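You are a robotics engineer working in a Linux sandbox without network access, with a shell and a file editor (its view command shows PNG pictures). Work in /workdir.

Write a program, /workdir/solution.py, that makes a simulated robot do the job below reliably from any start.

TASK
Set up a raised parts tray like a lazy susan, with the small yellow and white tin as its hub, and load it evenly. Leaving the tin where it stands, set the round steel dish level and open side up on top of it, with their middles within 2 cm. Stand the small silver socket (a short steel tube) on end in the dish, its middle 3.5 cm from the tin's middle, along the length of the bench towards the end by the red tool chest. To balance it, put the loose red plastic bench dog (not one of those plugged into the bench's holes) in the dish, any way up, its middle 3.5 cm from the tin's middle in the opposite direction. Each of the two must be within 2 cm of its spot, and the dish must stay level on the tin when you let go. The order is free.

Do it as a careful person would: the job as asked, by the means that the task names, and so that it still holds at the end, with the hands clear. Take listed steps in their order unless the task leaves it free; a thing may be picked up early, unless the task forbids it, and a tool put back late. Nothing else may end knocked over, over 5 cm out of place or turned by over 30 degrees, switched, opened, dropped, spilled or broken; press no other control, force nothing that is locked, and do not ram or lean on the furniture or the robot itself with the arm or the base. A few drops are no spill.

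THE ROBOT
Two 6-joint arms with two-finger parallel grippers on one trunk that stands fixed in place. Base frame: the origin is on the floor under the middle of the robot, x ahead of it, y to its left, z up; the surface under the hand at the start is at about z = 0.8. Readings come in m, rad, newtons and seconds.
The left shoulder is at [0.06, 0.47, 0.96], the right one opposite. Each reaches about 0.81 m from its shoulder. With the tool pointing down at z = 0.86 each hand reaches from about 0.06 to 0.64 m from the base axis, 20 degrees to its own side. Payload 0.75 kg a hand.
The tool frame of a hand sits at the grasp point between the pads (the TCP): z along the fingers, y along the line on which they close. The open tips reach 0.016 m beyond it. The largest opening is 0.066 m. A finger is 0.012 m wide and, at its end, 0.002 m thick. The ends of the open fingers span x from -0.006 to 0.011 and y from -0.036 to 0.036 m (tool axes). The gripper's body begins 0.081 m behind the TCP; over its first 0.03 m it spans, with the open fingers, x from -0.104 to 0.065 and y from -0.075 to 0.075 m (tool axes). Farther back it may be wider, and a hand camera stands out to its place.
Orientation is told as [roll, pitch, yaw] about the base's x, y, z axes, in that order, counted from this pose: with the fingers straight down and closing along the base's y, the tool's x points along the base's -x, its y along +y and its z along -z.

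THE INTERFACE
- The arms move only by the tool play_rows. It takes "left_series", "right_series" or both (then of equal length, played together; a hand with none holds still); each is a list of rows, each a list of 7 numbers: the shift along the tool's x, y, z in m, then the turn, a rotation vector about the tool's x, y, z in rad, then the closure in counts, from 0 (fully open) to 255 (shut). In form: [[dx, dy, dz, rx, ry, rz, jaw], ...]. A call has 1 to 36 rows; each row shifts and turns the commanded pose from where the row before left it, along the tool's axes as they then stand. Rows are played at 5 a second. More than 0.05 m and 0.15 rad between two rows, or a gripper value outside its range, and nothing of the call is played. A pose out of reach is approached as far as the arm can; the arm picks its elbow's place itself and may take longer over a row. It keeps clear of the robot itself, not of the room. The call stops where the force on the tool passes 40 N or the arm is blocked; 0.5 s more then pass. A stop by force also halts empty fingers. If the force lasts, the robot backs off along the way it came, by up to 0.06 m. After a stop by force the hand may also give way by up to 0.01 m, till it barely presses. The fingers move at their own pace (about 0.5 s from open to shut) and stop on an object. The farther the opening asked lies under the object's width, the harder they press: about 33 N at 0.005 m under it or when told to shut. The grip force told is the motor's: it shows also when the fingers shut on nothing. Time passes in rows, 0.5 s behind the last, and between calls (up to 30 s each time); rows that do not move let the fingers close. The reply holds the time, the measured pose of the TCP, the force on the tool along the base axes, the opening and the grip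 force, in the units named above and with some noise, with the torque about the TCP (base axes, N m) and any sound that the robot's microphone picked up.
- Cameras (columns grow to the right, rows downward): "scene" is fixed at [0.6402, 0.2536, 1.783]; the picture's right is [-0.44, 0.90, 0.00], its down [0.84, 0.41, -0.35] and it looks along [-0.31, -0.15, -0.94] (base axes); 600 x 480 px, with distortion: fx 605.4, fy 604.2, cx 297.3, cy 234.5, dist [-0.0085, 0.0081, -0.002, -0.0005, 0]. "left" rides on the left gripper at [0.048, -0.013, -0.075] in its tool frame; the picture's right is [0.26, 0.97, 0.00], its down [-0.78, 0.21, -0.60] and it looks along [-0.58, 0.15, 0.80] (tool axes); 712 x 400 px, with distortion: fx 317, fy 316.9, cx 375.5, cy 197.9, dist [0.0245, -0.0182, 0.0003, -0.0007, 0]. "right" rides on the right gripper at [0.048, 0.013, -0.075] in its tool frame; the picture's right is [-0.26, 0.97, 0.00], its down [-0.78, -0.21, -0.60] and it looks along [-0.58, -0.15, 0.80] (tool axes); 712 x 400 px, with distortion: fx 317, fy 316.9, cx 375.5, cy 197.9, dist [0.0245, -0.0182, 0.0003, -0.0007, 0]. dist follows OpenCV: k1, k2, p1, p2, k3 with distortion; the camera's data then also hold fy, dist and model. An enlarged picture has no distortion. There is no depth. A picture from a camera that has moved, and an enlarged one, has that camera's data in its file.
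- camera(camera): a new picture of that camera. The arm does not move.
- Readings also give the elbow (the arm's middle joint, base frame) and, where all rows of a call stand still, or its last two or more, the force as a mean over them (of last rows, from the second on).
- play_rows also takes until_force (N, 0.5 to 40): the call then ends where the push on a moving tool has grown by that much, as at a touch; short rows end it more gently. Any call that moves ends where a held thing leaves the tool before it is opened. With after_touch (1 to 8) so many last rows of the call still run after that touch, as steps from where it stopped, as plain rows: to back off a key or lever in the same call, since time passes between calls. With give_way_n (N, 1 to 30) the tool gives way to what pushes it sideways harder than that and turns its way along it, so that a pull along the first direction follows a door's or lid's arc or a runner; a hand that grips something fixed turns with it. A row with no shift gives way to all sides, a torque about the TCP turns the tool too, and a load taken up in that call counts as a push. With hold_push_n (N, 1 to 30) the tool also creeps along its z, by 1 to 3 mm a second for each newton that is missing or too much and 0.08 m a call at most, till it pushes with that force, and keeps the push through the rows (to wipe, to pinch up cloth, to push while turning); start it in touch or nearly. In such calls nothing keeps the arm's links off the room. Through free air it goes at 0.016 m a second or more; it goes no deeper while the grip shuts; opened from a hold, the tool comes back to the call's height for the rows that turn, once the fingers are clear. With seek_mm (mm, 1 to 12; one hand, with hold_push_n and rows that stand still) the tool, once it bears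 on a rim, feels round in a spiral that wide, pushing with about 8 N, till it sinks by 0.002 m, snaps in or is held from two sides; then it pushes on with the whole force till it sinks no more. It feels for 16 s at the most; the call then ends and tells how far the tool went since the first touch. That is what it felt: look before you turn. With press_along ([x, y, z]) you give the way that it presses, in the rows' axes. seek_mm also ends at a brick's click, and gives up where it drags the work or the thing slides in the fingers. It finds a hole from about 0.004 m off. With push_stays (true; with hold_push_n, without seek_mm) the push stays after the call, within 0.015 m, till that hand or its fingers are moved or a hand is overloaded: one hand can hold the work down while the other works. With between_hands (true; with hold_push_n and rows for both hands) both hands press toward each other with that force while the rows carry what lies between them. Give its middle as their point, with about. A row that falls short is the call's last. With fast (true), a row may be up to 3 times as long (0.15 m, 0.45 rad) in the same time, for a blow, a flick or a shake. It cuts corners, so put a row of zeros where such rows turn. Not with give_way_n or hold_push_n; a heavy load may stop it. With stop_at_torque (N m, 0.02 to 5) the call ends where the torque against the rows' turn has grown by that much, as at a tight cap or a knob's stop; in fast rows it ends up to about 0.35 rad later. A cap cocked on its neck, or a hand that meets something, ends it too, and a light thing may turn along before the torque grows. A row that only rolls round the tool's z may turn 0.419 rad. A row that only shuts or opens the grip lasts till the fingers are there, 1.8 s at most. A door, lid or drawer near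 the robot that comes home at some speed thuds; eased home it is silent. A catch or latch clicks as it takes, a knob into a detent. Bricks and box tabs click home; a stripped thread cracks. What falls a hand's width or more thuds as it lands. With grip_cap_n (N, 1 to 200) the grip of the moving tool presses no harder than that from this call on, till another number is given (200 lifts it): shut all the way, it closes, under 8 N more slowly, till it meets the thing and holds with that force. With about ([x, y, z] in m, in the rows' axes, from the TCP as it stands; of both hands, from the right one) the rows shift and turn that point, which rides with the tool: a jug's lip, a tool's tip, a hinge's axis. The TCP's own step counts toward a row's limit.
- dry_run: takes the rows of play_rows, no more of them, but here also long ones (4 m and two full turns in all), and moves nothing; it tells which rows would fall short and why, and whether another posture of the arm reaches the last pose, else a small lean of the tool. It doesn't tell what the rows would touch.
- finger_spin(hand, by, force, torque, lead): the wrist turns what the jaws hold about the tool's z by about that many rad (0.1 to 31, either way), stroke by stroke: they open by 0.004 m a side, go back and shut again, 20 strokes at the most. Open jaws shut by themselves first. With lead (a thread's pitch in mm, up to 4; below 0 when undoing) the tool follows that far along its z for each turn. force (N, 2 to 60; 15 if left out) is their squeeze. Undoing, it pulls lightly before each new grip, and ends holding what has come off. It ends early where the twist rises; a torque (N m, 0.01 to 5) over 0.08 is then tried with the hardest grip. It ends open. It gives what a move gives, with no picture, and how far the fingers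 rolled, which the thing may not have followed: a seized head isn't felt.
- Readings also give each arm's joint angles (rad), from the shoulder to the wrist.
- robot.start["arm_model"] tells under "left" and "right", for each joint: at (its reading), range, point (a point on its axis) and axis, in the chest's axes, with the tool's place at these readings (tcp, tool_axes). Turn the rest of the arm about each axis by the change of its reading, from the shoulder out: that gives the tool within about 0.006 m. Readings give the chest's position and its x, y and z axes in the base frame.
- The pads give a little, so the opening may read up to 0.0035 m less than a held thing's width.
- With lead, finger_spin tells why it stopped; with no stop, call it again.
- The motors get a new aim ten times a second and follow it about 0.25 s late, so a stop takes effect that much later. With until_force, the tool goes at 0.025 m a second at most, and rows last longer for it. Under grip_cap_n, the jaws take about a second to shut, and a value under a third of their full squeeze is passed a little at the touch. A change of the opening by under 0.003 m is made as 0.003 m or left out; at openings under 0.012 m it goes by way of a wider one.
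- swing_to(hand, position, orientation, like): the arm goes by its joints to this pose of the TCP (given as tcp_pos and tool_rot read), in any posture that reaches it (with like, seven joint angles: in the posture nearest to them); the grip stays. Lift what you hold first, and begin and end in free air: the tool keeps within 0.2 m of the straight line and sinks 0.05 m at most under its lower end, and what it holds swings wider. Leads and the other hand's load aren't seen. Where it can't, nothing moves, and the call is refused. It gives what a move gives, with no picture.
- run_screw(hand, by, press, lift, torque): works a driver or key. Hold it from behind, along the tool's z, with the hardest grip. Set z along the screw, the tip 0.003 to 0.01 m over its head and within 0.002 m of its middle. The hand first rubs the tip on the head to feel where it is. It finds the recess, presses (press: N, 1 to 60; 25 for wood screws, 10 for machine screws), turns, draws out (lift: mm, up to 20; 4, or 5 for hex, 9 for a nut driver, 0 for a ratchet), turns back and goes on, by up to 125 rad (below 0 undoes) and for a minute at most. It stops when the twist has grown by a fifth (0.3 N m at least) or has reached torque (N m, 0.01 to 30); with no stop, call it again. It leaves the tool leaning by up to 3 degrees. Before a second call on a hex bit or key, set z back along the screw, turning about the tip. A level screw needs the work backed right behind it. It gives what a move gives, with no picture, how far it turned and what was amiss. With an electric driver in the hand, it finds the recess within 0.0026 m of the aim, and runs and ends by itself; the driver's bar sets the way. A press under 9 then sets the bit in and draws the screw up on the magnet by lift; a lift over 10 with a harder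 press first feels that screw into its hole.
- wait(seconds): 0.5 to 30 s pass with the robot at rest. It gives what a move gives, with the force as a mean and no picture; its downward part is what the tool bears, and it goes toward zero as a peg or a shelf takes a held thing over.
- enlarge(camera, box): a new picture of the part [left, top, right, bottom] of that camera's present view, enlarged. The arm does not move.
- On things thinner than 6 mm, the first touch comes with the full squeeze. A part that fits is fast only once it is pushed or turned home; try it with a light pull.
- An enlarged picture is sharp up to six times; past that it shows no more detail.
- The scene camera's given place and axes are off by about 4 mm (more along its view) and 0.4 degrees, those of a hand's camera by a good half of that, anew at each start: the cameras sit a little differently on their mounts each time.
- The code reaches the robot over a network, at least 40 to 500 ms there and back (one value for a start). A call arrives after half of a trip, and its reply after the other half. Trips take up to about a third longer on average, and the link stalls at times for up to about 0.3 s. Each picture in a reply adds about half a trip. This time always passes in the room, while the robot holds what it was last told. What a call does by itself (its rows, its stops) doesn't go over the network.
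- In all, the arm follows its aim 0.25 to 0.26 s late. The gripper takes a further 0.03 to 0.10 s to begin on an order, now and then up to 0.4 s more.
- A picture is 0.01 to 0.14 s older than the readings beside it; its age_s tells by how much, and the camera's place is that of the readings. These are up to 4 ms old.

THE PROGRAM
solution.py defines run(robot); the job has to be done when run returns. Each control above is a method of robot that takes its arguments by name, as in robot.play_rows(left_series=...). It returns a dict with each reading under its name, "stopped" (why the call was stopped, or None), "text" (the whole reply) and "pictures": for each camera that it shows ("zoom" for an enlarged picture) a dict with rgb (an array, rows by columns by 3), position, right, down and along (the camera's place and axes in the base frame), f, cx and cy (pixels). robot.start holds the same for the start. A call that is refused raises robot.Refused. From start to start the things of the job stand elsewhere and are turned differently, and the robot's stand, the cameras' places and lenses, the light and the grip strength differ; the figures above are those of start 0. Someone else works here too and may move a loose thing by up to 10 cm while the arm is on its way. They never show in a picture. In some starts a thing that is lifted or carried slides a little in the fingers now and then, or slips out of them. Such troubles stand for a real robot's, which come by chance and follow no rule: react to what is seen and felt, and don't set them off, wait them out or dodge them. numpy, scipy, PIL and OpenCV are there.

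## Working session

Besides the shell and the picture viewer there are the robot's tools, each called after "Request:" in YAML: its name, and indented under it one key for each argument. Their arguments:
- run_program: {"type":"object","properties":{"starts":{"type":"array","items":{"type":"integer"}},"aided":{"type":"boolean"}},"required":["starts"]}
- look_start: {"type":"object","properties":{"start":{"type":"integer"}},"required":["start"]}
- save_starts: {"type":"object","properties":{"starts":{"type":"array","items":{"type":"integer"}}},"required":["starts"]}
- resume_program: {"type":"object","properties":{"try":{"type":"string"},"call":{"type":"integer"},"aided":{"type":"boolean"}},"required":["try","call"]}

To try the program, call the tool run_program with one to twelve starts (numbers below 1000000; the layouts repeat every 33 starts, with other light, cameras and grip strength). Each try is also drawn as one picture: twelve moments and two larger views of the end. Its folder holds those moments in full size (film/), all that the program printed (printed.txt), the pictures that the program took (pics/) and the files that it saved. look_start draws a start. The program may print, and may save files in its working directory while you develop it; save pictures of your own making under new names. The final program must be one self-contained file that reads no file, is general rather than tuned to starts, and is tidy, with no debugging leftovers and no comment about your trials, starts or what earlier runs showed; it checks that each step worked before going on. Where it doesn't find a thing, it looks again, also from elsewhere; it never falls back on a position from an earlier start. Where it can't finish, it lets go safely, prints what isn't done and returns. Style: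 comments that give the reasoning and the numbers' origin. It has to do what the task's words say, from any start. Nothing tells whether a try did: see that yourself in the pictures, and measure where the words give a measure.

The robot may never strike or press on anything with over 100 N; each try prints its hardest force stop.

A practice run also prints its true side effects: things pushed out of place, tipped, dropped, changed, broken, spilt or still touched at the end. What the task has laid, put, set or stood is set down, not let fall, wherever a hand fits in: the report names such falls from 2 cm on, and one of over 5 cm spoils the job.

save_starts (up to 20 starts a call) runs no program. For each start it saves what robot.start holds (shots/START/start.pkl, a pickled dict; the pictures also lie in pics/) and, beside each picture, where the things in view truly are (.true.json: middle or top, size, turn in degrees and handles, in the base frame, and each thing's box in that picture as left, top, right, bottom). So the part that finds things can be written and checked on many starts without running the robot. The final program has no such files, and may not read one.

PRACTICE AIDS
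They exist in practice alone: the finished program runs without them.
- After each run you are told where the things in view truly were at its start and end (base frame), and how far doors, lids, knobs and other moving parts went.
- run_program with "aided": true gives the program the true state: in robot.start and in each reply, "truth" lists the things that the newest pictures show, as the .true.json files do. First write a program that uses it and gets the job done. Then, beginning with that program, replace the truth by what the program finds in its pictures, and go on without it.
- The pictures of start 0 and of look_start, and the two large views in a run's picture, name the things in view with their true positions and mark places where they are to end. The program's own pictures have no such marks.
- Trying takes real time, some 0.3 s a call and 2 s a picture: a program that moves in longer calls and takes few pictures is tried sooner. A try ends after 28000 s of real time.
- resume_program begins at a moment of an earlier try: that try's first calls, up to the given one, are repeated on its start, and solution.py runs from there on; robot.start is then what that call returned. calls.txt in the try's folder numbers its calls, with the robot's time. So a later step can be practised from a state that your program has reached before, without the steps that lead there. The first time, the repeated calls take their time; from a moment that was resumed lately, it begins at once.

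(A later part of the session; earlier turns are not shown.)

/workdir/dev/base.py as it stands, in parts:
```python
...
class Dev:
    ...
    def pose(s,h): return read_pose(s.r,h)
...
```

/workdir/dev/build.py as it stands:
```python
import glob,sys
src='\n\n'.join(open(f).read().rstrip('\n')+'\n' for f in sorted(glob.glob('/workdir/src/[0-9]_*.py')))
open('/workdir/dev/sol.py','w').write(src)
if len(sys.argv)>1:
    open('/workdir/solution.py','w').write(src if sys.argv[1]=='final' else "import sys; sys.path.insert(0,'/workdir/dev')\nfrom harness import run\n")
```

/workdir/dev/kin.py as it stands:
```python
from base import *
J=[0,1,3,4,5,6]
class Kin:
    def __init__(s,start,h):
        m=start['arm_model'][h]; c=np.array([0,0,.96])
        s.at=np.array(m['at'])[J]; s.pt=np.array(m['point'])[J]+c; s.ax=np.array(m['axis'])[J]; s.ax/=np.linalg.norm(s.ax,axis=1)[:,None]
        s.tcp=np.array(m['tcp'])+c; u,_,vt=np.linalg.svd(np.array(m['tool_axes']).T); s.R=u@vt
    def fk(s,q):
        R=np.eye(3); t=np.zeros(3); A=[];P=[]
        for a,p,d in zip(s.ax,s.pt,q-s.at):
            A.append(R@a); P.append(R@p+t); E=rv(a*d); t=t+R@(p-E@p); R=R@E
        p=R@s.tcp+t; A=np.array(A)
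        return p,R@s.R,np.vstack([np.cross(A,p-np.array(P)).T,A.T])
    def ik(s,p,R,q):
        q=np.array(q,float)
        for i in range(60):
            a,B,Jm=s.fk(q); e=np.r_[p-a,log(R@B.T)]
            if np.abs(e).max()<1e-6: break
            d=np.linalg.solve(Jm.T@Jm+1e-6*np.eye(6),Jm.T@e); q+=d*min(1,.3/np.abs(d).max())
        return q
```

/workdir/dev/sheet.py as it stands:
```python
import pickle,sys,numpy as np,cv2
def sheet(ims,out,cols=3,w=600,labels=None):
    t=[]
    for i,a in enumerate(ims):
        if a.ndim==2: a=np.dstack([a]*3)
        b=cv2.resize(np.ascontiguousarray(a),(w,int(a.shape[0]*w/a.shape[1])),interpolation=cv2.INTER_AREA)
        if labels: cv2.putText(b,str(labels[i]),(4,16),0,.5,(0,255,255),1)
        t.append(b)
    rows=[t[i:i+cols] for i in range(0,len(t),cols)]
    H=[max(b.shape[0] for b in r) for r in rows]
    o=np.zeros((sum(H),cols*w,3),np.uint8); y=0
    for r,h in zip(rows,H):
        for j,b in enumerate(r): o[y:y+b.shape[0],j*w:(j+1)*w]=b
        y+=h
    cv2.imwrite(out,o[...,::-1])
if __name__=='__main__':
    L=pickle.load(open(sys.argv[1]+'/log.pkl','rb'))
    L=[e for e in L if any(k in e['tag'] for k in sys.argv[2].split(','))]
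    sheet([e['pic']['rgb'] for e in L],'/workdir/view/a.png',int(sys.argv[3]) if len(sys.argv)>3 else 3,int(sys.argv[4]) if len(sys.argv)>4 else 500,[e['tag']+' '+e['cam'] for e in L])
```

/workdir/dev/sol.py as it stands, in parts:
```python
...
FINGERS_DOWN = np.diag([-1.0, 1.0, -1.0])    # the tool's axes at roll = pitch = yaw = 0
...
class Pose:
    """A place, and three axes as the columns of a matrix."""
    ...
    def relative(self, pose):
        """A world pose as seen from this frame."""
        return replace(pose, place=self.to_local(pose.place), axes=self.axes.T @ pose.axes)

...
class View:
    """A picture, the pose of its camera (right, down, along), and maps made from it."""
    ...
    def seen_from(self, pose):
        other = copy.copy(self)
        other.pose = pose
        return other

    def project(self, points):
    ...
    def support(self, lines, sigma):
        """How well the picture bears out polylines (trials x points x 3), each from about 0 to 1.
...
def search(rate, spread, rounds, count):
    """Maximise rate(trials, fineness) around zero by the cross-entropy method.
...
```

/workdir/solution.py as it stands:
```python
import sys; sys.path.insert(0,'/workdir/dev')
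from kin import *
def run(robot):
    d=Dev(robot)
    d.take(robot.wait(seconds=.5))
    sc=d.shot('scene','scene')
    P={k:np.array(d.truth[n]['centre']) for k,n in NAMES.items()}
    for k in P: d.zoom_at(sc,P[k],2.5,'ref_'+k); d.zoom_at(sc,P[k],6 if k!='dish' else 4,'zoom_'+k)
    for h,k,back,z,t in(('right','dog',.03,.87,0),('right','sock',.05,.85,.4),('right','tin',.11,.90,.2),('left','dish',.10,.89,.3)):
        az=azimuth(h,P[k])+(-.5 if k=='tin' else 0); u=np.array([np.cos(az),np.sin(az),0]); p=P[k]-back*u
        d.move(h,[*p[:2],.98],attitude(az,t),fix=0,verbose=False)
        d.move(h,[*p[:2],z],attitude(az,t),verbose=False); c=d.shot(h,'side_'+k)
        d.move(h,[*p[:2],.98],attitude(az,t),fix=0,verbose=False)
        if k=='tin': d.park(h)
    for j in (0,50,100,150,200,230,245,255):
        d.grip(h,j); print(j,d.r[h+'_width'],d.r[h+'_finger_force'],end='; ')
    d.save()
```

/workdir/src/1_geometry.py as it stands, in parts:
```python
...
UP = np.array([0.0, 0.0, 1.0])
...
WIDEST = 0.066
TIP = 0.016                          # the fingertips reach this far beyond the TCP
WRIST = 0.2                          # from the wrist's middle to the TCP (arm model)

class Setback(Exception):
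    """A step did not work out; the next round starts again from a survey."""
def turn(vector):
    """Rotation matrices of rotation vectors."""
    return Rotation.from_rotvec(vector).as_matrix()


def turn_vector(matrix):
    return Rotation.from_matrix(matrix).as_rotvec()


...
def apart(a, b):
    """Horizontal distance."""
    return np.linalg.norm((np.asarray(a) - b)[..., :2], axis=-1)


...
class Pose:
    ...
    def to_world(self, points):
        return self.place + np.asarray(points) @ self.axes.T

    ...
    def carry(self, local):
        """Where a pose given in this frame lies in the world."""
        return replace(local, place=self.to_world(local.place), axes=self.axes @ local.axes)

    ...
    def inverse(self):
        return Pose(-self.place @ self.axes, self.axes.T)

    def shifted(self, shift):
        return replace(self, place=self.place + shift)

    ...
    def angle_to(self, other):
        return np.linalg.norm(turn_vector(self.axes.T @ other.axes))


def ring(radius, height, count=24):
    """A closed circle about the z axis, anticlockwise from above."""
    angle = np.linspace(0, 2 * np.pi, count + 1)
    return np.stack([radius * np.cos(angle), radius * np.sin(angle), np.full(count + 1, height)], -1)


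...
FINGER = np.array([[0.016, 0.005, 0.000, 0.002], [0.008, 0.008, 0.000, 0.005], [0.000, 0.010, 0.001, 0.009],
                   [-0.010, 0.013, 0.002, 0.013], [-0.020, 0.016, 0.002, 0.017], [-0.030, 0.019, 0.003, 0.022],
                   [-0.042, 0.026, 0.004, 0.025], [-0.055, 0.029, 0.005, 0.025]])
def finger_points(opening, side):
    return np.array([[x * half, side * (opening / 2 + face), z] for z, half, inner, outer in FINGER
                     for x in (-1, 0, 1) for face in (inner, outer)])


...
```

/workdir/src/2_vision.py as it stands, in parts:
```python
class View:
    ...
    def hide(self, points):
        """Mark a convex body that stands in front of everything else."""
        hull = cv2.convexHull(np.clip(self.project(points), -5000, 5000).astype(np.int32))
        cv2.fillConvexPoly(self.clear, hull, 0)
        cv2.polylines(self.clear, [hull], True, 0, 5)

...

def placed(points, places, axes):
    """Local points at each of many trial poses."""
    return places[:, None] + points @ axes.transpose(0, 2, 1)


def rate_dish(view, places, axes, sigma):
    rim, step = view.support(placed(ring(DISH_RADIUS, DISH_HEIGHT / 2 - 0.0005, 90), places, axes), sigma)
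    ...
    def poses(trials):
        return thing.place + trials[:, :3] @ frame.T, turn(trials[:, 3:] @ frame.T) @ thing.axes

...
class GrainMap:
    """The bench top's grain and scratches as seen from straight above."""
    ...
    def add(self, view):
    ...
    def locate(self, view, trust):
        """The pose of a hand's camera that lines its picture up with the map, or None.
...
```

```bash
cd /workdir && python -c "
import pickle,json
s=pickle.load(open('shots/0/start.pkl','rb'))
print(s.keys()); print(json.dumps(s['arm_model'],default=str)[:2600]); print(s['text'][:1800])
print({k:(v if k!='rgb' else v.shape) for k,v in s['pictures']['left'].items()})
print(json.load(open('shots/0/pics/000_scene.true.json')))
"; cat dev/fric.py
```

```text
dict_keys(['stopped', 'text', 'time', 'left_tcp_pos', 'left_tool_rot', 'left_wrist_force', 'left_wrist_torque', 'left_width', 'left_finger_force', 'left_joint angles', 'left_elbow', 'right_tcp_pos', 'right_tool_rot', 'right_wrist_force', 'right_wrist_torque', 'right_width', 'right_finger_force', 'right_joint angles', 'right_elbow', 'chest position', 'chest axes', 'pictures', 'arm_model'])
{"left": {"at": [0.68783, 0.04992, 0.0, 1.6071, -0.00035, 1.49662, 0.68522], "range": [[-3.05433, 3.05433], [-1.81514, 1.22173], [0.0, 0.0], [0.03491, 3.10669], [-3.05433, 3.05433], [-1.8326, 2.19911], [-3.05433, 3.05433]], "point": [[0.06, 0.47, -0.048], [0.06, 0.47, 0.0], [0.06, 0.47, 0.0], [0.1175, 0.4227, 0.2967], [0.2715, 0.2962, 0.2794], [0.3484, 0.233, 0.2708], [0.3475, 0.2338, 0.1661]], "axis": [[0.0, 0.0, -1.0], [0.6349, 0.7726, 0.0], [0.0, 0.0, 0.0], [0.6349, 0.7726, 0.0], [-0.7697, 0.6325, 0.0861], [0.6349, 0.7726, 0.0004], [0.009, -0.0079, 0.9999]], "slides": [false, false, false, false, false, false, false], "tcp": [0.3467,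 0.2346, 0.0711], "tool_axes": [[-1.0, 0.0018, 0.0082], [0.0018, 1.0, 0.0079], [-0.0082, 0.0079, -0.9999]]}, "right": {"at": [0.93689, 0.44262, 0.0, 1.15506, 0.0, 1.55875, 0.93532], "range": [[-3.05433, 3.05433], [-1.81514, 1.22173], [0.0, 0.0], [0.03491, 3.10669], [-3.05433, 3.05433], [-1.8326, 2.19911], [-3.05433, 3.05433]], "point": [[0.06, -0.47, -0.0481], [0.06, -0.47, 0.0], [0.06, -0.47, 0.0], [0.168, -0.3231, 0.2456], [0.2864, -0.162, 0.2402], [0.3456, -0.0815, 0.2375], [0.3447, -0.0827, 0.1328]], "axis": [[0.0, 0.0, 1.0], [-0.8057, 0.5923, 0.0], [0.0, 0.0, 0.0], [-0.8057, 0.5923, 0.0], [0.5921, 0.8054, -0.0269], [-0.8057, 0.5923, 0.0001], [-0.0089, -0.0119, -0.9999]], "slides": [false, false, false, false, false, false, false], "tcp": [0.3439, -0.0838, 0.0378], "tool_axes": [[-1.0, -0.0007, 0.0081], [-0.0008, 0.9999, -0.0119], [-0.0081, -0.0119, -0.9999]]}}
time: 0.0
left_tcp_pos: [0.3469, 0.2345, 1.0312]
left_tool_rot: [0.009, 0.009, -0.002]
left_wrist_force: [0.4, -0.9, -0.6]
left_wrist_torque: [-0.01, 0.02, 0.0]
left_width: 0.0659
left_finger_force: 0.0
left_joint angles: [0.688, 0.051, 0.0, 1.607, 0.0, 1.496, 0.686]
left_elbow: [0.118, 0.423, 1.2569]
right_tcp_pos: [0.3439, -0.0841, 0.998]
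right_tool_rot: [-0.013, 0.009, 0.0]
right_wrist_force: [-0.2, 0.0, -0.3]
right_wrist_torque: [0.04, 0.02, 0.03]
right_width: 0.0659
right_finger_force: 0.1
right_joint angles: [0.937, 0.443, 0.0, 1.155, 0.0, 1.559, 0.935]
right_elbow: [0.1679, -0.323, 1.2058]
chest position: [-0.0002, 0.0001, 0.96]
chest axes: [[1.0, -0.0002, 0.0], [0.0002, 1.0, 0.0], [0.0, 0.0, 1.0]]
{'position': array([0.2994, 0.2208, 1.1059]), 'right': array([-0.2537,  0.9673,  0.0096]), 'down': array([0.7814, 0.1992, 0.5913]), 'along': array([ 0.57  ,  0.1576, -0.8064]), 'f': 317.0, 'cx': 375.5, 'cy': 197.9, 'fy': 316.9, 'dist': array([ 0.0245, -0.0182,  0.0003, -0.0007,  0.    ]), 'model': 'radial', 'age_s': 0.024, 'rgb': (400, 712, 3)}
{'time_s': 0.0, 'things': [{'name': 'steel parts dish', 'centre': [0.469, 0.394, 0.821], 'size': [0.15, 0.146, 0.042], 'yaw': -66.0, 'tilt': 0, 'foot_top_z': [0.8, 0.842], 'box': [378, 349, 477, 451]}, {'name': 'small wax polish tin', 'centre': [0.395, 0.075, 0.836], 'size': [0.074, 0.074, 0.072], 'yaw': -90.0, 'tilt': 0, 'foot_top_z': [0.8, 0.872], 'box': [237, 240, 285, 297]}, {'name': 'thirteen millimetre socket', 'centre': [0.515, -0.101, 0.814], 'size': [0.019, 0.018, 0.028], 'yaw': -36.0, 'tilt': 0, 'foot_top_z': [0.8, 0.828], 'box': [126, 283, 141, 298]}, {'name': 'bench dog', 'centre': [0.497, -0.186, 0.82], 'size': [0.044, 0.027, 0.041], 'yaw': -156.0, 'tilt': 0, 'foot_top_z': [0.8, 0.841], 'box': [80, 242, 104, 271]}, {'name': 'left vice crank', 'centre': [0.353, -0.051, 0.739], 'handles': [[0.219, -0.051, 0.698]], 'moves': 'turns', 'axis': [-1.0, 0.0, 0.0], 'pivot': [0.286, -0.051, 0.754], 'now': 0.0, 'shut_open': [-144.0, 4680.0], 'box': [134, 173, 259, 365]}, {'name': 'marker pen', 'centre': [0.6, 0.216, 0.809], 'size': [0.018, 0.018, 0.122], 'yaw': 5.0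, 'tilt': 90, 'foot_top_z': [0.8, 0.819], 'box': [264, 414, 323, 447]}, {'name': 'marker cap', 'centre': [0.605, 0.165, 0.81], 'size': [0.02, 0.019, 0.045], 'yaw': 5.0, 'tilt': 90, 'foot_top_z': [0.8, 0.82], 'box': [237, 403, 268, 426]}, {'name': 'sanding block', 'centre': [0.625, 0.355, 0.815], 'size': [0.11, 0.062, 0.03], 'yaw': -82.0, 'tilt': 0, 'foot_top_z': [0.8, 0.83], 'box': [321, 452, 402, 483]}]}
import sys; sys.path.insert(0,'/workdir/dev')
from kin import *
np.set_printoptions(linewidth=200,suppress=True)
im=np.full((900,1500,3),255,np.uint8)
for ri,run in enumerate(sys.argv[1:]):
    am,out=pickle.load(open(run+'/log.pkl','rb'))
    st=pickle.load(open('shots/%s/start.pkl'%run.split('start')[1],'rb'))
    for h in ('right','left'):
        K=Kin({'arm_model':am},h); O=[o for o in out if o['h']==h]
        p0,R0=read_pose(st,h); E=DOWN@R0.T; prev=K.at
        for o in O:
            q=np.array(o['r'][h+'_joint angles'])[J]; p,R=read_pose(o['r'],h); q=K.ik(p,R,q)
            qc=K.ik(p0+[0,0,.003]+E@(o['cmd'][0]-p0),E@o['cmd'][1],q); e=(qc-q)*1e3; dq=q-prev; prev=q
            r=np.hypot(*(p-SH[h])[:2])
            for j in range(6):
                col=(0,0,255) if dq[j]>.003 else (255,0,0) if dq[j]<-.003 else (170,170,170)
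                c=(int((j%3)*500+(r-.25)*1200),int((j//3)*450+225-e[j]*4.5))
                if o['tag']=='small': cv2.circle(im,c,2,col,-1)
                else: cv2.circle(im,c,5,col,2 if h=='left' else -1)
for j in range(6):
    for v in range(-40,41,10):
        y=int((j//3)*450+225-v*4.5); cv2.line(im,((j%3)*500+30,y),((j%3)*500+490,y),(0,0,0) if v==0 else (220,220,220),1); cv2.putText(im,str(v),((j%3)*500,y),0,.4,(0,0,0))
cv2.imwrite('view/a.png',im)
```

View /workdir/start0/pics/000_scene.png

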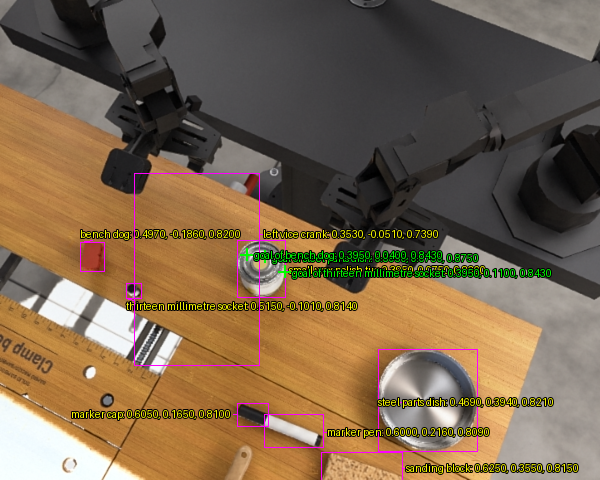

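View /workdir/start0/pics/000_left.png

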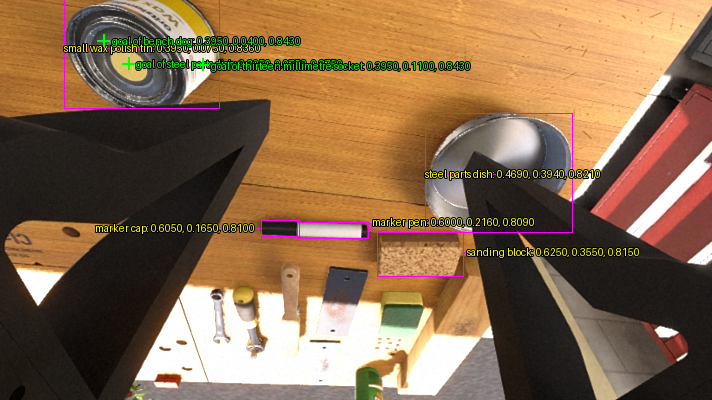

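```bash
cd /workdir && python dev/build.py && cat > dev/tips.py <<'EOF'
import sys; sys.path.insert(0,'/workdir/dev')
from sol import *
import pickle
from scipy.optimize import minimize
np.set_printoptions(precision=2,suppress=True,linewidth=160)
V=[]
for i in range(20):
    s=pickle.load(open(f'shots/{i}/start.pkl','rb'))
    for h in ('left','right'):
        v=View(s['pictures'][h]); tool=Pose(np.array(s[h+'_tcp_pos']),Rotation.from_euler('xyz',s[h+'_tool_rot']).as_matrix()@FINGERS_DOWN)
        V.append((i,h,v.seen_from(tool.relative(v.pose)),s[h+'_width']))
print('mounts',np.mean([v.pose.place for _,h,v,_ in V if h=='left'],0)*1e3,np.std([v.pose.place for _,h,v,_ in V if h=='left'],0)*1e3)
T=np.array([[11,14,-8],[7,2,16],[-3,0,16],[-13,2,-8.]])*1e-3
def lines(T,w):
    P=np.vstack([np.linspace(T[0],T[1],20,endpoint=False),np.linspace(T[1],T[2],12,endpoint=False),np.linspace(T[2],T[3],21)])+[0,w/2,0]
    return [P,P*[1,-1,1]]
def rate(v,T,w,sh,sig):
    return sum(v.support(P+sh[:,None],sig)[0] for P in lines(T,w))/2
S=np.zeros((len(V),3))
for it in range(5):
    F=[]
    for k,(i,h,v,w) in enumerate(V):
        S[k],f=search(lambda t,fine:rate(v,T,w,t,4**(1-fine)),np.full(3,.0025),10,400); F.append(f)
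    F=np.array(F); ok=F>np.percentile(F,20)
    m=S[ok].mean(0); m[1]=0; T=T+m; S-=m
    print(it,'mean fit',F.mean().round(3),'min',F.min().round(3),'std',S[ok].std(0)*1e3,'mean',S[ok].mean(0)*1e3)
    def rt(trials,fine):
        out=[]
        for t in trials:
            d=np.zeros((4,3)); d[:,:2]=t.reshape(4,2)
            out.append(np.mean([rate(v,T+d,w,S[k][None],1.4)[0] for k,(i,h,v,w) in enumerate(V) if ok[k] and (k//2+it)%2]))
        return np.array(out)
    b,f=search(rt,np.full(8,.0008),6,48); T[:,:2]+=b.reshape(4,2)
    print((T*1e3).tolist(),f)
ims=[]
for k,(i,h,v,w) in enumerate(V):
    print(i,h,S[k]*1e3,round(F[k],2),end=' | ')
    if k%7==0 or k==F.argmin():
        im=cv2.resize(np.uint8(255*(v.rgb/255)**.6),None,fx=2,fy=2)
        for P in lines(T,w): cv2.polylines(im,[((v.project(P+S[k])*2+.5)*16).astype(np.int32)],False,(0,255,0),1,16,4)
        ims.append(im[120:560,250:1200])
from sheet import sheet
sheet(ims,'view/a.png',2,800)
EOF
time python dev/tips.py
```

```text
mounts [ 47.43 -12.78 -74.45] [0.49 0.58 0.17]
0 mean fit 0.625 min 0.547 std [2.09 1.68 2.6 ] mean [ 0.  -0.4  0. ]
[[12.83599075261707, 14.372859736601896, -9.468356317780177], [8.858899752428767, -0.140856858766318, 14.531643682219823], [-1.0923784807726817, -0.2723650209955431, 14.531643682219823], [-9.86920005344978, 2.3490537773931415, -9.468356317780177]] 0.8213455598050035
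1 mean fit 0.805 min 0.712 std [2.04 1.74 2.42] mean [ 0.   -0.44  0.  ]
[[12.836871095677498, 14.372859736601896, -9.431558001255615], [8.859780095489196, -0.140856858766318, 14.568441998744385], [-1.0914981377122523, -0.2723650209955431, 14.568441998744385], [-9.868319710389352, 2.3490537773931415, -9.431558001255615]] 0.8333063810766479
2 mean fit 0.806 min 0.712 std [2.03 1.74 2.41] mean [-0.   -0.44  0.  ]
[[12.843647776829515, 14.372859736601896, -9.456547239120482], [8.866556776641213, -0.140856858766318, 14.543452760879518], [-1.0847214565602359, -0.2723650209955431, 14.543452760879518], [-9.861543029237335, 2.3490537773931415, -9.456547239120482]] 0.844284843064416
3 mean fit 0.805 min 0.712 std [2.04 1.74 2.43] mean [ 0.   -0.43 -0.  ]
[[12.839519419064862, 14.372859736601896, -9.453744221439296], [8.86242841887656, -0.140856858766318, 14.546255778560704], [-1.0888498143248895, -0.2723650209955431, 14.546255778560704], [-9.865671387001989, 2.3490537773931415, -9.453744221439296]] 0.833444777289494
4 mean fit 0.805 min 0.712 std [2.12 1.76 2.5 ] mean [-0.   -0.46 -0.  ]
[[12.754987039889981, 14.372859736601896, -9.432768745085164], [8.777896039701679, -0.140856858766318, 14.567231254914836], [-1.1733821934997704, -0.2723650209955431, 14.567231254914836], [-9.95020376617687, 2.3490537773931415, -9.432768745085164]] 0.8409660034373045
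0 left [-0.39 -2.18  3.75] 0.77 | 0 right [ 1.69 -2.13 -3.06] 0.8 | 1 left [-2.25  1.11  1.93] 0.84 | 1 right [ 0.03 -2.04  0.08] 0.88 | 2 left [-1.    1.18  5.98] 0.8 | 2 right [-1.94 -0.76  1.26] 0.79 | 3 left [-0.03 -1.32  0.8 ] 0.81 | 3 right [ 3.39 -2.99 -4.34] 0.78 | 4 left [ 0.37 -0.62  0.72] 0.72 | 4 right [ 3.48 -0.81 -2.52] 0.76 | 5 left [ 0.31 -1.02  1.24] 0.75 | 5 right [ 0.91 -2.56 -0.38] 0.89 | 6 left [ 0.27 -1.93 -1.05] 0.82 | 6 right [-2.75  0.31  1.32] 0.84 | 7 left [ 0.25 -2.82 -0.27] 0.84 | 7 right [ 1.33  1.35 -1.43] 0.79 | 8 left [-1.1  -0.03  2.64] 0.81 | 8 right [-0.76  0.71  0.38] 0.83 | 9 left [ 3.95 -1.39  0.36] 0.84 | 9 right [ 1.8  -0.44  0.77] 0.83 | 10 left [ 2.2  -0.69  2.69] 0.81 | 10 right [-0.28  3.61 -1.33] 0.83 | 11 left [ 1.45  1.14 -0.57] 0.75 | 11 right [-5.14 -1.15  3.88] 0.89 | 12 left [-1.12  0.25  1.48] 0.8 | 12 right [ 2.2  -0.23 -0.41] 0.83 | 13 left [-1.95  1.05  2.84] 0.71 | 13 right [-2.78 -0.5  -1.94] 0.79 | 14 left [-0.18 -0.04  5.01] 0.75 | 14 right [ 2.71 -1.86  1.14] 0.77 | 15 left [ 0.24 -0.69 -2.42] 0.81 | 15 right [ 2.77  2.48 -3.61] 0.79 | 16 left [ 1.26 -2.14 -3.3 ] 0.83 | 16 right [-2.27 -3.48 -0.43] 0.88 | 17 left [-0.01 -0.37  0.78] 0.77 | 17 right [-0.76  1.95 -1.16] 0.8 | 18 left [-1.08  1.87  1.63] 0.8 | 18 right [-1.3   1.4  -1.33] 0.82 | 19 left [-3.22 -2.73  5.05] 0.77 | 19 right [ 2.78  1.09 -4.94] 0.81 | 
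real	0m21.475s
user	0m19.326s
sys	0m1.979s
```

View /workdir/view/a.png

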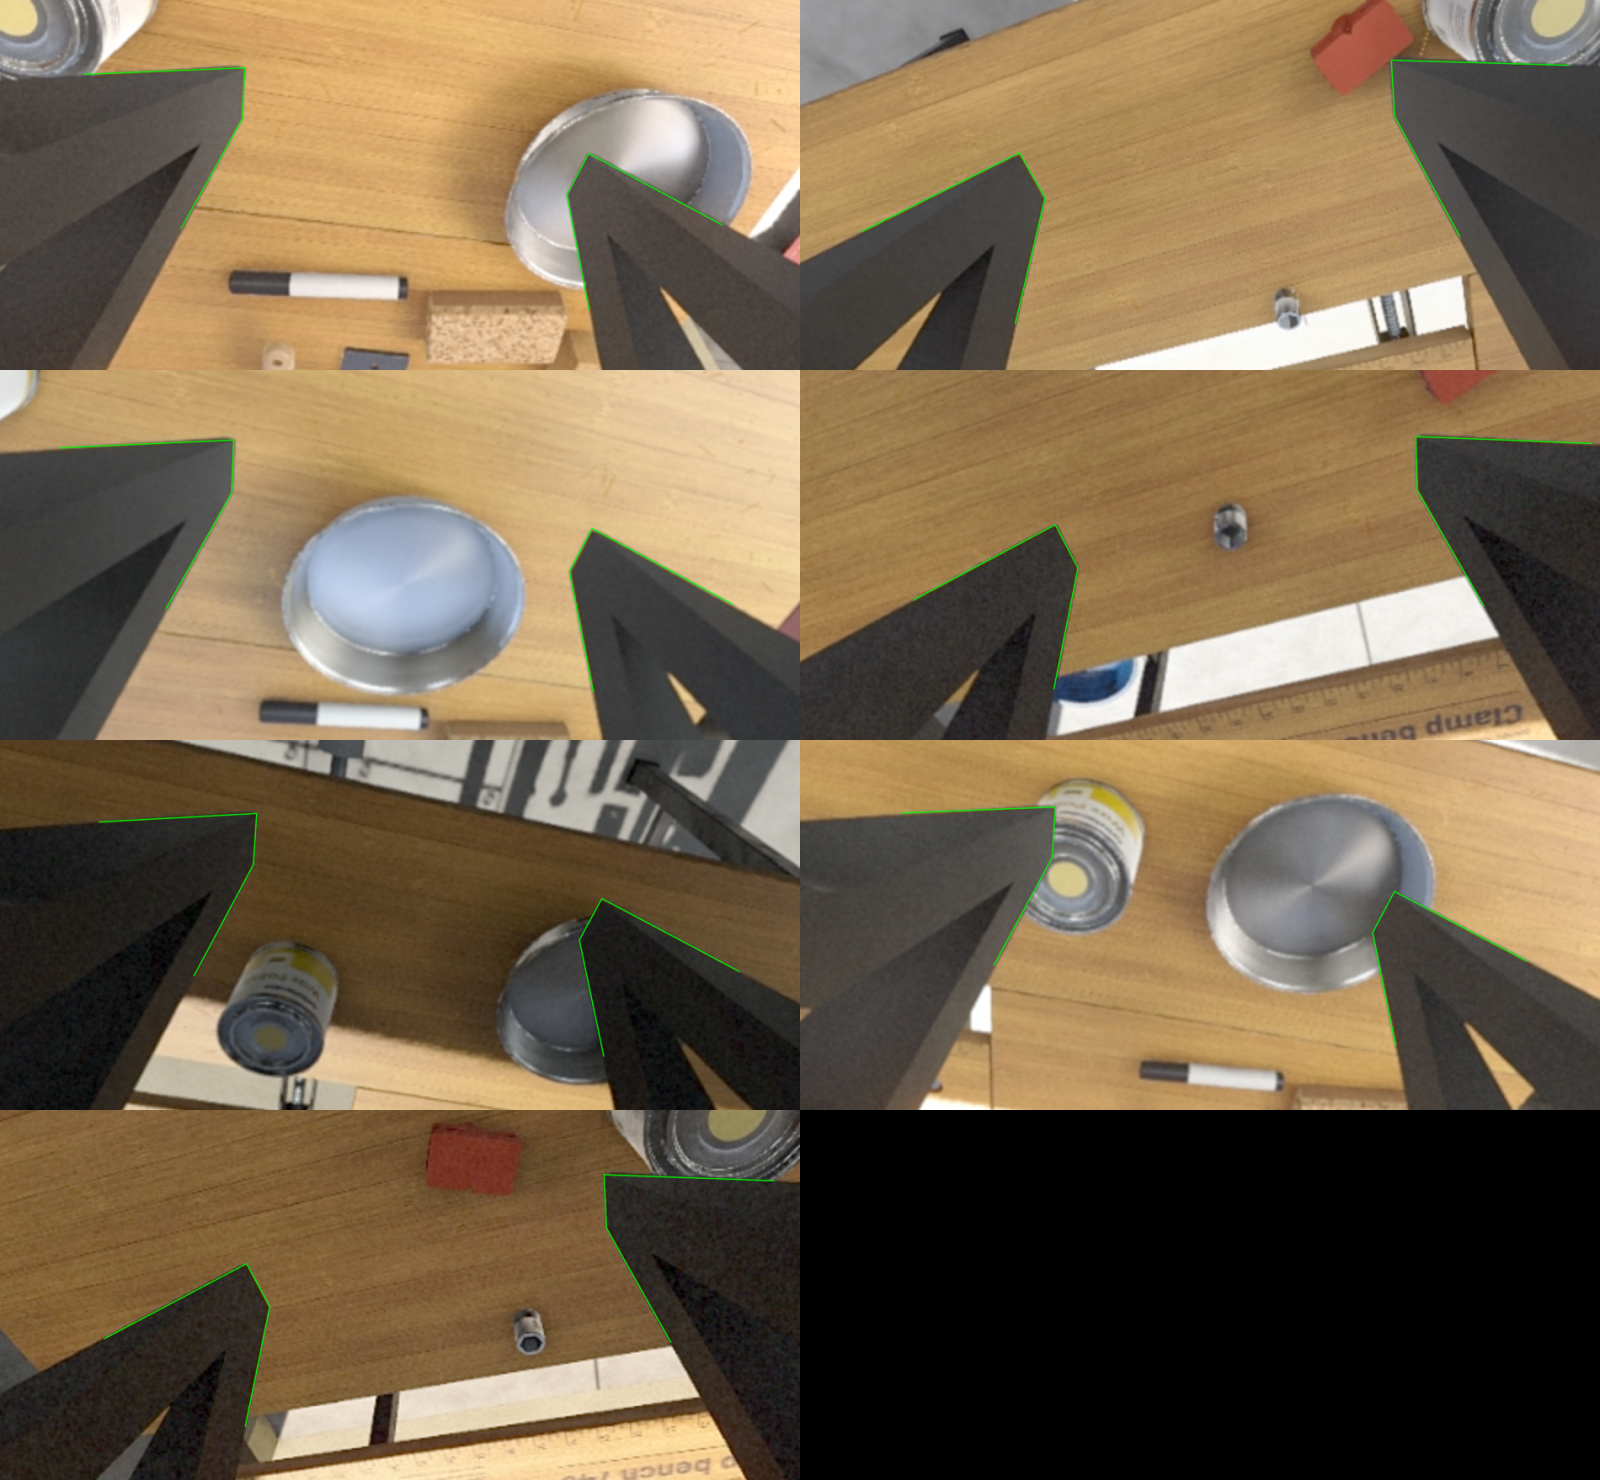

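```bash
cd /workdir && python - <<'EOF'
import re
p='src/1_geometry.py'; s=open(p).read()
s=s.replace('''TIP = 0.016                          # the fingertips reach this far beyond the TCP
''','''PINCH = np.array([0.003, 0, 0.011])  # the fingers toe in, so they hold here, 5 mm behind their tips
''')
s=s.replace('''    return np.array([[x * half, side * (opening / 2 + face), z] for z, half, inner, outer in FINGER
                     for x in (-1, 0, 1) for face in (inner, outer)])
''','''    return np.array([[PINCH[0] + x * half, side * (opening / 2 + face), z] for z, half, inner, outer in FINGER
                     for x in (-1, 0, 1) for face in (inner, outer)])


def fingertip_outline(opening, side):
    """A fingertip's silhouette as its own hand's camera sees it (fitted to that camera's pictures)."""
    corners = np.array([[12.2, 15.1, -8.4], [8.2, 0.4, 16.0], [-1.9, 0.3, 16.0], [-10.9, 2.9, -8.4]]) / 1000
    line = np.vstack([np.linspace(a, b, 16, endpoint=False) for a, b in zip(corners, corners[1:])])
    return (line + [0, opening / 2, 0]) * [1, side, 1]
''')
s=s.replace('''def ring(radius, height, count=24):''','''def stacked(poses):
    return np.array([pose.place for pose in poses]), np.array([pose.axes for pose in poses])


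def placed(points, places, axes):
    """Local points at each of many poses."""
    return places[:, None] + points @ axes.transpose(0, 2, 1)


def ring(radius, height, count=24):''')
open(p,'w').write(s)
p='src/2_vision.py'; s=open(p).read()
s=s.replace('''def placed(points, places, axes):
    """Local points at each of many trial poses."""
    return places[:, None] + points @ axes.transpose(0, 2, 1)


''','')
open(p,'w').write(s)
EOF
cat > src/3_arm.py <<'EOF'
class Hand:
    """One arm: its geometry, its moves, and its camera.

    Its six angles are the azimuth, the upper arm's lean from the vertical, the elbow's bend,
    the forearm's roll, the wrist's pitch and the tool's spin. `read` is the tool's pose by
    the motors and `pose` where it truly is; every pose given to a method is a true one.
    """

    # Friction and weight make each joint trail its command by this much, moving forward
    # and moving back. These are the least values measured, so that no move overshoots.
    TRAIL_FORWARD = np.array([3, 5, 5, 3, 5, 3]) / 1000
    TRAIL_BACK = np.array([-3, -24, -10, -3, -3, -3]) / 1000

    def __init__(self, robot, side, grain):
        self.robot, self.side, self.grain = robot, side, grain
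        points = np.array(robot.start["arm_model"][side]["point"]) + robot.start["chest position"]
        self.shoulder = points[1]
        self.upper, self.fore = np.linalg.norm(points[[3, 5]] - points[[1, 3]], axis=1)
        self.trail = np.zeros(6)         # command minus reading, joint by joint
        self.jaw = 0
        self.take(robot.start)

        # The camera sits some 2 mm off its given place; the fingertips in its picture tell how.
        view = View(robot.start["pictures"][side])
        self.given_mount = self.read.relative(view.pose)
        view = view.seen_from(self.given_mount)
        tips = [fingertip_outline(self.opening, finger) for finger in (1, -1)]
        shift, fit = search(lambda shifts, fineness: np.mean(
            [view.support(tip + shifts[:, None], 4 ** (1 - fineness))[0] for tip in tips], 0), np.full(3, 0.003), 12, 600)
        self.mount = self.given_mount.shifted(-shift * (fit > 0.45))
        self.error = Pose(np.zeros(3))   # the true pose as seen from the read one
        self.located = False             # whether the last look was matched to the map

    @property
    def pose(self):
        return self.read.carry(self.error)

    def take(self, reply):
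        axes = Rotation.from_euler("xyz", reply[self.side + "_tool_rot"]).as_matrix() @ FINGERS_DOWN
        self.read = Pose(np.array(reply[self.side + "_tcp_pos"], float), axes)
        self.opening = reply[self.side + "_width"]
        self.squeeze = reply[self.side + "_finger_force"]

    def solve(self, places, axes):
        """The angles that give these read poses; the arm is straight for those out of reach."""
        wrist = places - WRIST * axes[:, :, 2] - self.shoulder
        azimuth = np.arctan2(wrist[:, 1], wrist[:, 0])
        bend = np.arccos(np.clip((np.sum(wrist ** 2, 1) - self.upper ** 2 - self.fore ** 2)
                                 / (2 * self.upper * self.fore), -1, 1))
        lean = (np.arctan2(apart(wrist, 0), wrist[:, 2])
                - np.arctan2(self.fore * np.sin(bend), self.upper + self.fore * np.cos(bend)))
        forearm = Rotation.from_euler("ZY", np.stack([azimuth, lean + bend], -1))
        return np.column_stack([azimuth, lean, bend, (forearm.inv() * Rotation.from_matrix(axes)).as_euler("ZYZ")])

    def reading_at(self, angles):
        upper, fore = Rotation.from_euler("ZY", [angles[:2], [angles[0], angles[1] + angles[2]]]).as_matrix()
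        axes = fore @ Rotation.from_euler("ZYZ", angles[3:]).as_matrix()
        return Pose(self.shoulder + self.upper * upper[:, 2] + self.fore * fore[:, 2] + WRIST * axes[:, 2], axes)

    def angles(self, poses):
        """The angles that truly put the tool at these poses."""
        places, axes = stacked(poses)
        back = self.error.inverse()
        return self.solve(places + axes @ back.place, axes @ back.axes)

    def strain(self, poses):
        """For each pose: 0 in an easy posture, rising to 1 at the edge of what the arm can do.

        The edges are the joints' ranges, and a straight elbow or wrist, near which the arm sticks.
        """
        _, lean, bend, roll, pitch, spin = self.angles(poses).T
        return np.max([0 * lean, (lean - 1.2) / 0.2, (0.75 - bend) / 0.45, (bend - 2.5) / 0.3, (np.abs(roll) - 0.9) / 0.8,
                       (0.6 - pitch) / 0.35, (pitch - 1.9) / 0.25, (np.abs(spin) - 2.2) / 0.7], 0)

    def play(self, rows):
        """Play rows; a stop by force, a blocked arm or a lost load ends the step."""
        for first in range(0, len(rows), 36):
            reply = self.robot.play_rows(**{self.side + "_series": rows[first:first + 36]})
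            self.take(reply)
            if reply["stopped"]:
                self.trail = np.zeros(6)
                raise Setback(f"the {self.side} arm was stopped: {reply['stopped']}")

    def follow(self, poses, speed):
        """Go through poses at about this speed, commanding each joint ahead by what it trails."""
        now = self.solve(*stacked([self.read]))[0]
        aim, rows = self.reading_at(now + self.trail), []
        for angles in self.angles(poses):
            # A joint is only pushed through its friction where it has to move by more than 1.5 mrad.
            self.trail = np.select([angles - now > 0.0015, angles - now < -0.0015],
                                   [np.maximum(self.trail, self.TRAIL_FORWARD), np.minimum(self.trail, self.TRAIL_BACK)],
                                   self.trail)
            goal = self.reading_at(angles + self.trail)
            shift, twist = goal.place - aim.place, turn_vector(aim.axes.T @ goal.axes)
            way = np.linalg.norm(self.reading_at(angles).place - self.reading_at(now).place)
            count = int(max(way / (0.2 * speed), np.linalg.norm(shift) / 0.048, np.linalg.norm(twist) / 0.145)) + 1
            rows += [[*map(float, shift @ aim.axes @ turn(twist * k / count) / count), *map(float, twist / count), self.jaw]
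                     for k in range(count)]
            aim, now = goal, angles
        commanded = now + self.trail
        self.play(rows)
        self.trail = np.clip(commanded - self.solve(*stacked([self.read]))[0],
                             2.5 * self.TRAIL_BACK, 2.5 * self.TRAIL_FORWARD + 0.01)

    def move(self, goal, speed=0.08, within=0.001):
        """A short straight move, made good until the readings are within so much of the goal."""
        for _ in range(4):
            self.follow([goal], speed)
            if np.linalg.norm(self.pose.place - goal.place) < within and self.pose.angle_to(goal) < 15 * within:
                return

    def set_opening(self, opening, step=WIDEST):
        """Open or close the fingers by no more than step a row; the opening is linear in the counts."""
        count = int(abs(opening - self.opening) / step) + 1
        jaws = np.rint(255 * (1 - np.linspace(self.opening, opening, count + 1)[1:] / WIDEST)).clip(0, 255)
        self.jaw = int(jaws[-1])
        self.play([[0, 0, 0, 0, 0, 0, int(jaw)] for jaw in jaws])

    def snap(self, box=None):
        """A picture, or an enlarged part of one, with its camera's pose as far as it is known."""
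        if box is None:
            view = View(self.robot.camera(camera=self.side)["pictures"][self.side])
        else:
            view = View(self.robot.enlarge(camera=self.side, box=box)["pictures"]["zoom"])
        view.pose = self.pose.carry(self.mount).carry(self.read.carry(self.given_mount).relative(view.pose))
        for finger in (1, -1):
            view.hide(self.pose.to_world(np.vstack([finger_points(self.opening, finger), fingertip_outline(self.opening, finger)])))
        return view

    def look(self):
        """A picture; where its wood matches the map, it also corrects the arm's pose."""
        view = self.snap()
        # The arm's error changes little from look to look, but at first it is up to 6 degrees and 25 mm.
        camera = self.grain.locate(view, (0.02, 0.004)) if self.located else None
        for spin in (0, -0.06, 0.06, -0.12, 0.12):
            if camera is None:
                guess = self.pose.carry(Pose(np.zeros(3), turn(spin * UP))).carry(self.mount)
                camera = self.grain.locate(view.seen_from(guess), (0.06, 0.02))
        self.located = camera is not None
        if self.located:
            view.pose = camera
            self.error = self.read.relative(camera.carry(self.mount.inverse()))
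        return view
EOF
python dev/build.py && cat > dev/t_reg.py <<'EOF'
import sys; sys.path.insert(0,'/workdir/dev')
from sol import *
import pickle,time
np.set_printoptions(precision=2,suppress=True,linewidth=160)
class Fake:
    def __init__(s,start): s.start=start
    def camera(s,camera): return {'pictures':{camera:s.pic}}
for run in sys.argv[1:]:
    L=pickle.load(open(run+'/log.pkl','rb')); st=pickle.load(open('shots/%s/start.pkl'%run.split('start')[1],'rb'))
    g=GrainMap(); t=time.time()
    for e in L:
        if e['cam']=='scene' and e['tag'].startswith('ref'): g.add(View(e['pic']))
    rb=Fake(st); H={h:Hand(rb,h,g) for h in('left','right')}
    print(run,'map',round(time.time()-t,2),[(h.mount.place-h.given_mount.place)*1e3 for h in H.values()])
    for e in L:
        if e['cam'] in H:
            h=H[e['cam']]; h.take(e['r']); rb.pic=e['pic']; t=time.time(); v=h.look()
            q=h.solve(*stacked([h.read]))[0]; assert np.linalg.norm(h.reading_at(q).place-h.read.place)<1e-6
            print('  ',e['tag'],e['cam'],h.located,round(time.time()-t,2),h.error.place*1e3,np.degrees(turn_vector(h.error.axes)),'q',q,'dq',(h.solve(*stacked([h.pose]))[0]-q)*1e3)
EOF
python dev/t_reg.py runs/003_start0 runs/003_start13 runs/006_start17
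```

```text
runs/003_start0 map 0.97 [array([ 0.51,  1.94, -4.19]), array([-1.66,  2.29,  3.19])]
   hover_dish left True 0.49 [-10.28   0.21   0.64] [-3.66 -1.    5.06] q [-0.19  0.46  1.46  0.    1.21 -0.  ] dq [-29.2   21.13 -27.74  68.43 -10.8   34.92]
   low_dish left True 0.35 [-10.2   -0.54   1.08] [-3.46 -0.99  5.55] q [-0.18  0.54  1.55 -0.    1.05 -0.  ] dq [-29.31  20.48 -27.25  69.3  -10.6   33.24]
   hover_tin left True 0.61 [-10.31   2.04   2.36] [-3.93 -0.88  4.02] q [-0.87  0.8   0.81 -0.    1.53  0.  ] dq [-21.99  32.09 -46.46  68.39  -1.98  45.78]
   hover_tin right True 0.89 [-5.62 -4.36 -0.53] [ 1.1  -1.11 -2.68] q [ 1.02  1.    0.55 -0.    1.17  0.  ] dq [ -1.11   8.7  -19.89 -19.93  -8.46 -39.96]
   hover_dog right True 0.48 [-7.13 -5.53 -0.84] [ 1.63 -0.81 -2.3 ] q [ 0.57  0.82  0.87 -0.    1.44  0.  ] dq [  0.17  17.58 -33.44 -28.32   1.15 -36.62]
   low_dog right True 0.44 [-6.84 -5.49 -0.6 ] [ 1.54 -0.89 -2.6 ] q [ 0.58  0.87  0.99  0.    1.29 -0.  ] dq [ -0.35  13.24 -25.7  -27.51  -3.63 -38.18]
   hover_sock right True 0.47 [-6.25 -4.8   0.57] [ 1.58 -0.68 -2.34] q [ 0.68  0.98  0.63  0.    1.37 -0.  ] dq [  1.25  21.89 -40.47 -28.13   6.2  -34.15]
   low_sock right True 0.42 [-6.73 -4.24 -0.14] [ 1.35 -0.84 -2.72] q [ 0.68  0.99  0.76 -0.    1.21  0.01] dq [  0.68  16.54 -33.4  -25.     1.92 -38.08]
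runs/003_start13 map 0.94 [array([ 2.12, -1.23, -2.88]), array([2.97, 0.68, 1.92])]
   hover_dish left True 0.69 [4.03 0.5  0.13] [ 2.33 -0.29  1.62] q [-0.5   0.49  1.42  0.    1.22 -0.  ] dq [ 20.43 -14.77  23.36 -43.71 -12.1   64.05]
   low_dish left True 0.43 [4.1  0.75 0.21] [ 2.24 -0.31  1.32] q [-0.5   0.57  1.51  0.    1.07 -0.  ] dq [ 20.35 -13.84  23.58 -44.81 -13.62  65.19]
   hover_tin left True 0.51 [ 3.82  0.47 -2.38] [ 1.93 -0.37  1.58] q [-0.79  0.9   0.67 -0.01  1.21  0.  ] dq [ 13.53 -27.56  48.24 -41.66 -25.69  55.97]
   hover_tin right True 0.58 [0.29 3.57 1.5 ] [ 0.82  0.67 -0.1 ] q [ 0.87  0.97  0.66  0.    0.92 -0.  ] dq [ 11.64  13.96 -25.35 -25.65  23.31  23.19]
   hover_dog right True 0.58 [1.28 2.14 0.34] [1.57 0.72 0.19] q [ 0.39  0.59  1.28 -0.    1.28 -0.  ] dq [ 16.64   4.72  -5.89 -28.25  14.44  27.8 ]
   low_dog right True 0.6 [1.34 2.44 0.91] [ 1.51  0.95 -0.11] q [ 0.39  0.65  1.37  0.01  1.12 -0.  ] dq [ 16.9    7.51  -9.06 -28.78  18.55  27.25]
   hover_sock right True 0.48 [1.17 2.52 0.63] [1.5  0.72 0.59] q [ 0.55  0.99  0.59 -0.    1.48  0.  ] dq [ 13.91   8.72 -14.12 -27.18  18.49  26.29]
   low_sock right True 0.45 [0.77 2.86 0.7 ] [1.49 0.82 0.29] q [0.55 1.   0.75 0.   1.3  0.  ] dq [ 14.56  11.11 -18.85 -27.93  22.6   26.56]
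runs/006_start17 map 0.91 [array([ 0.03,  0.19, -1.12]), array([ 0.74, -1.76,  0.86])]
   side_dog right True 0.74 [-0.27 -3.22  1.5 ] [ 1.7   0.74 -1.62] q [ 0.58  0.09  2.19 -0.    0.85  0.  ] dq [ 10.67  12.69  -7.33 -39.33   7.95   8.33]
   side_sock right True 0.41 [0.08 3.32 2.86] [ 0.43  0.57 -2.17] q [ 0.34  0.41  1.94 -0.    0.4   0.01] dq [ 14.31  11.93  -9.77 -32.42   8.     5.17]
   side_tin right True 0.5 [-2.9  -2.42  2.22] [ 1.38 -0.9  -1.66] q [ 0.95  0.08  2.09 -0.19  0.83  0.88] dq [  5.85  10.37  -2.12 -39.84   1.58   4.94]
   side_dish left True 0.52 [-0.07 -4.29  2.5 ] [-1.64 -0.46  3.24] q [-0.77  0.44  1.69  0.01  0.72 -0.  ] dq [-25.95   3.18   7.09  56.29 -17.35 -11.14]
```

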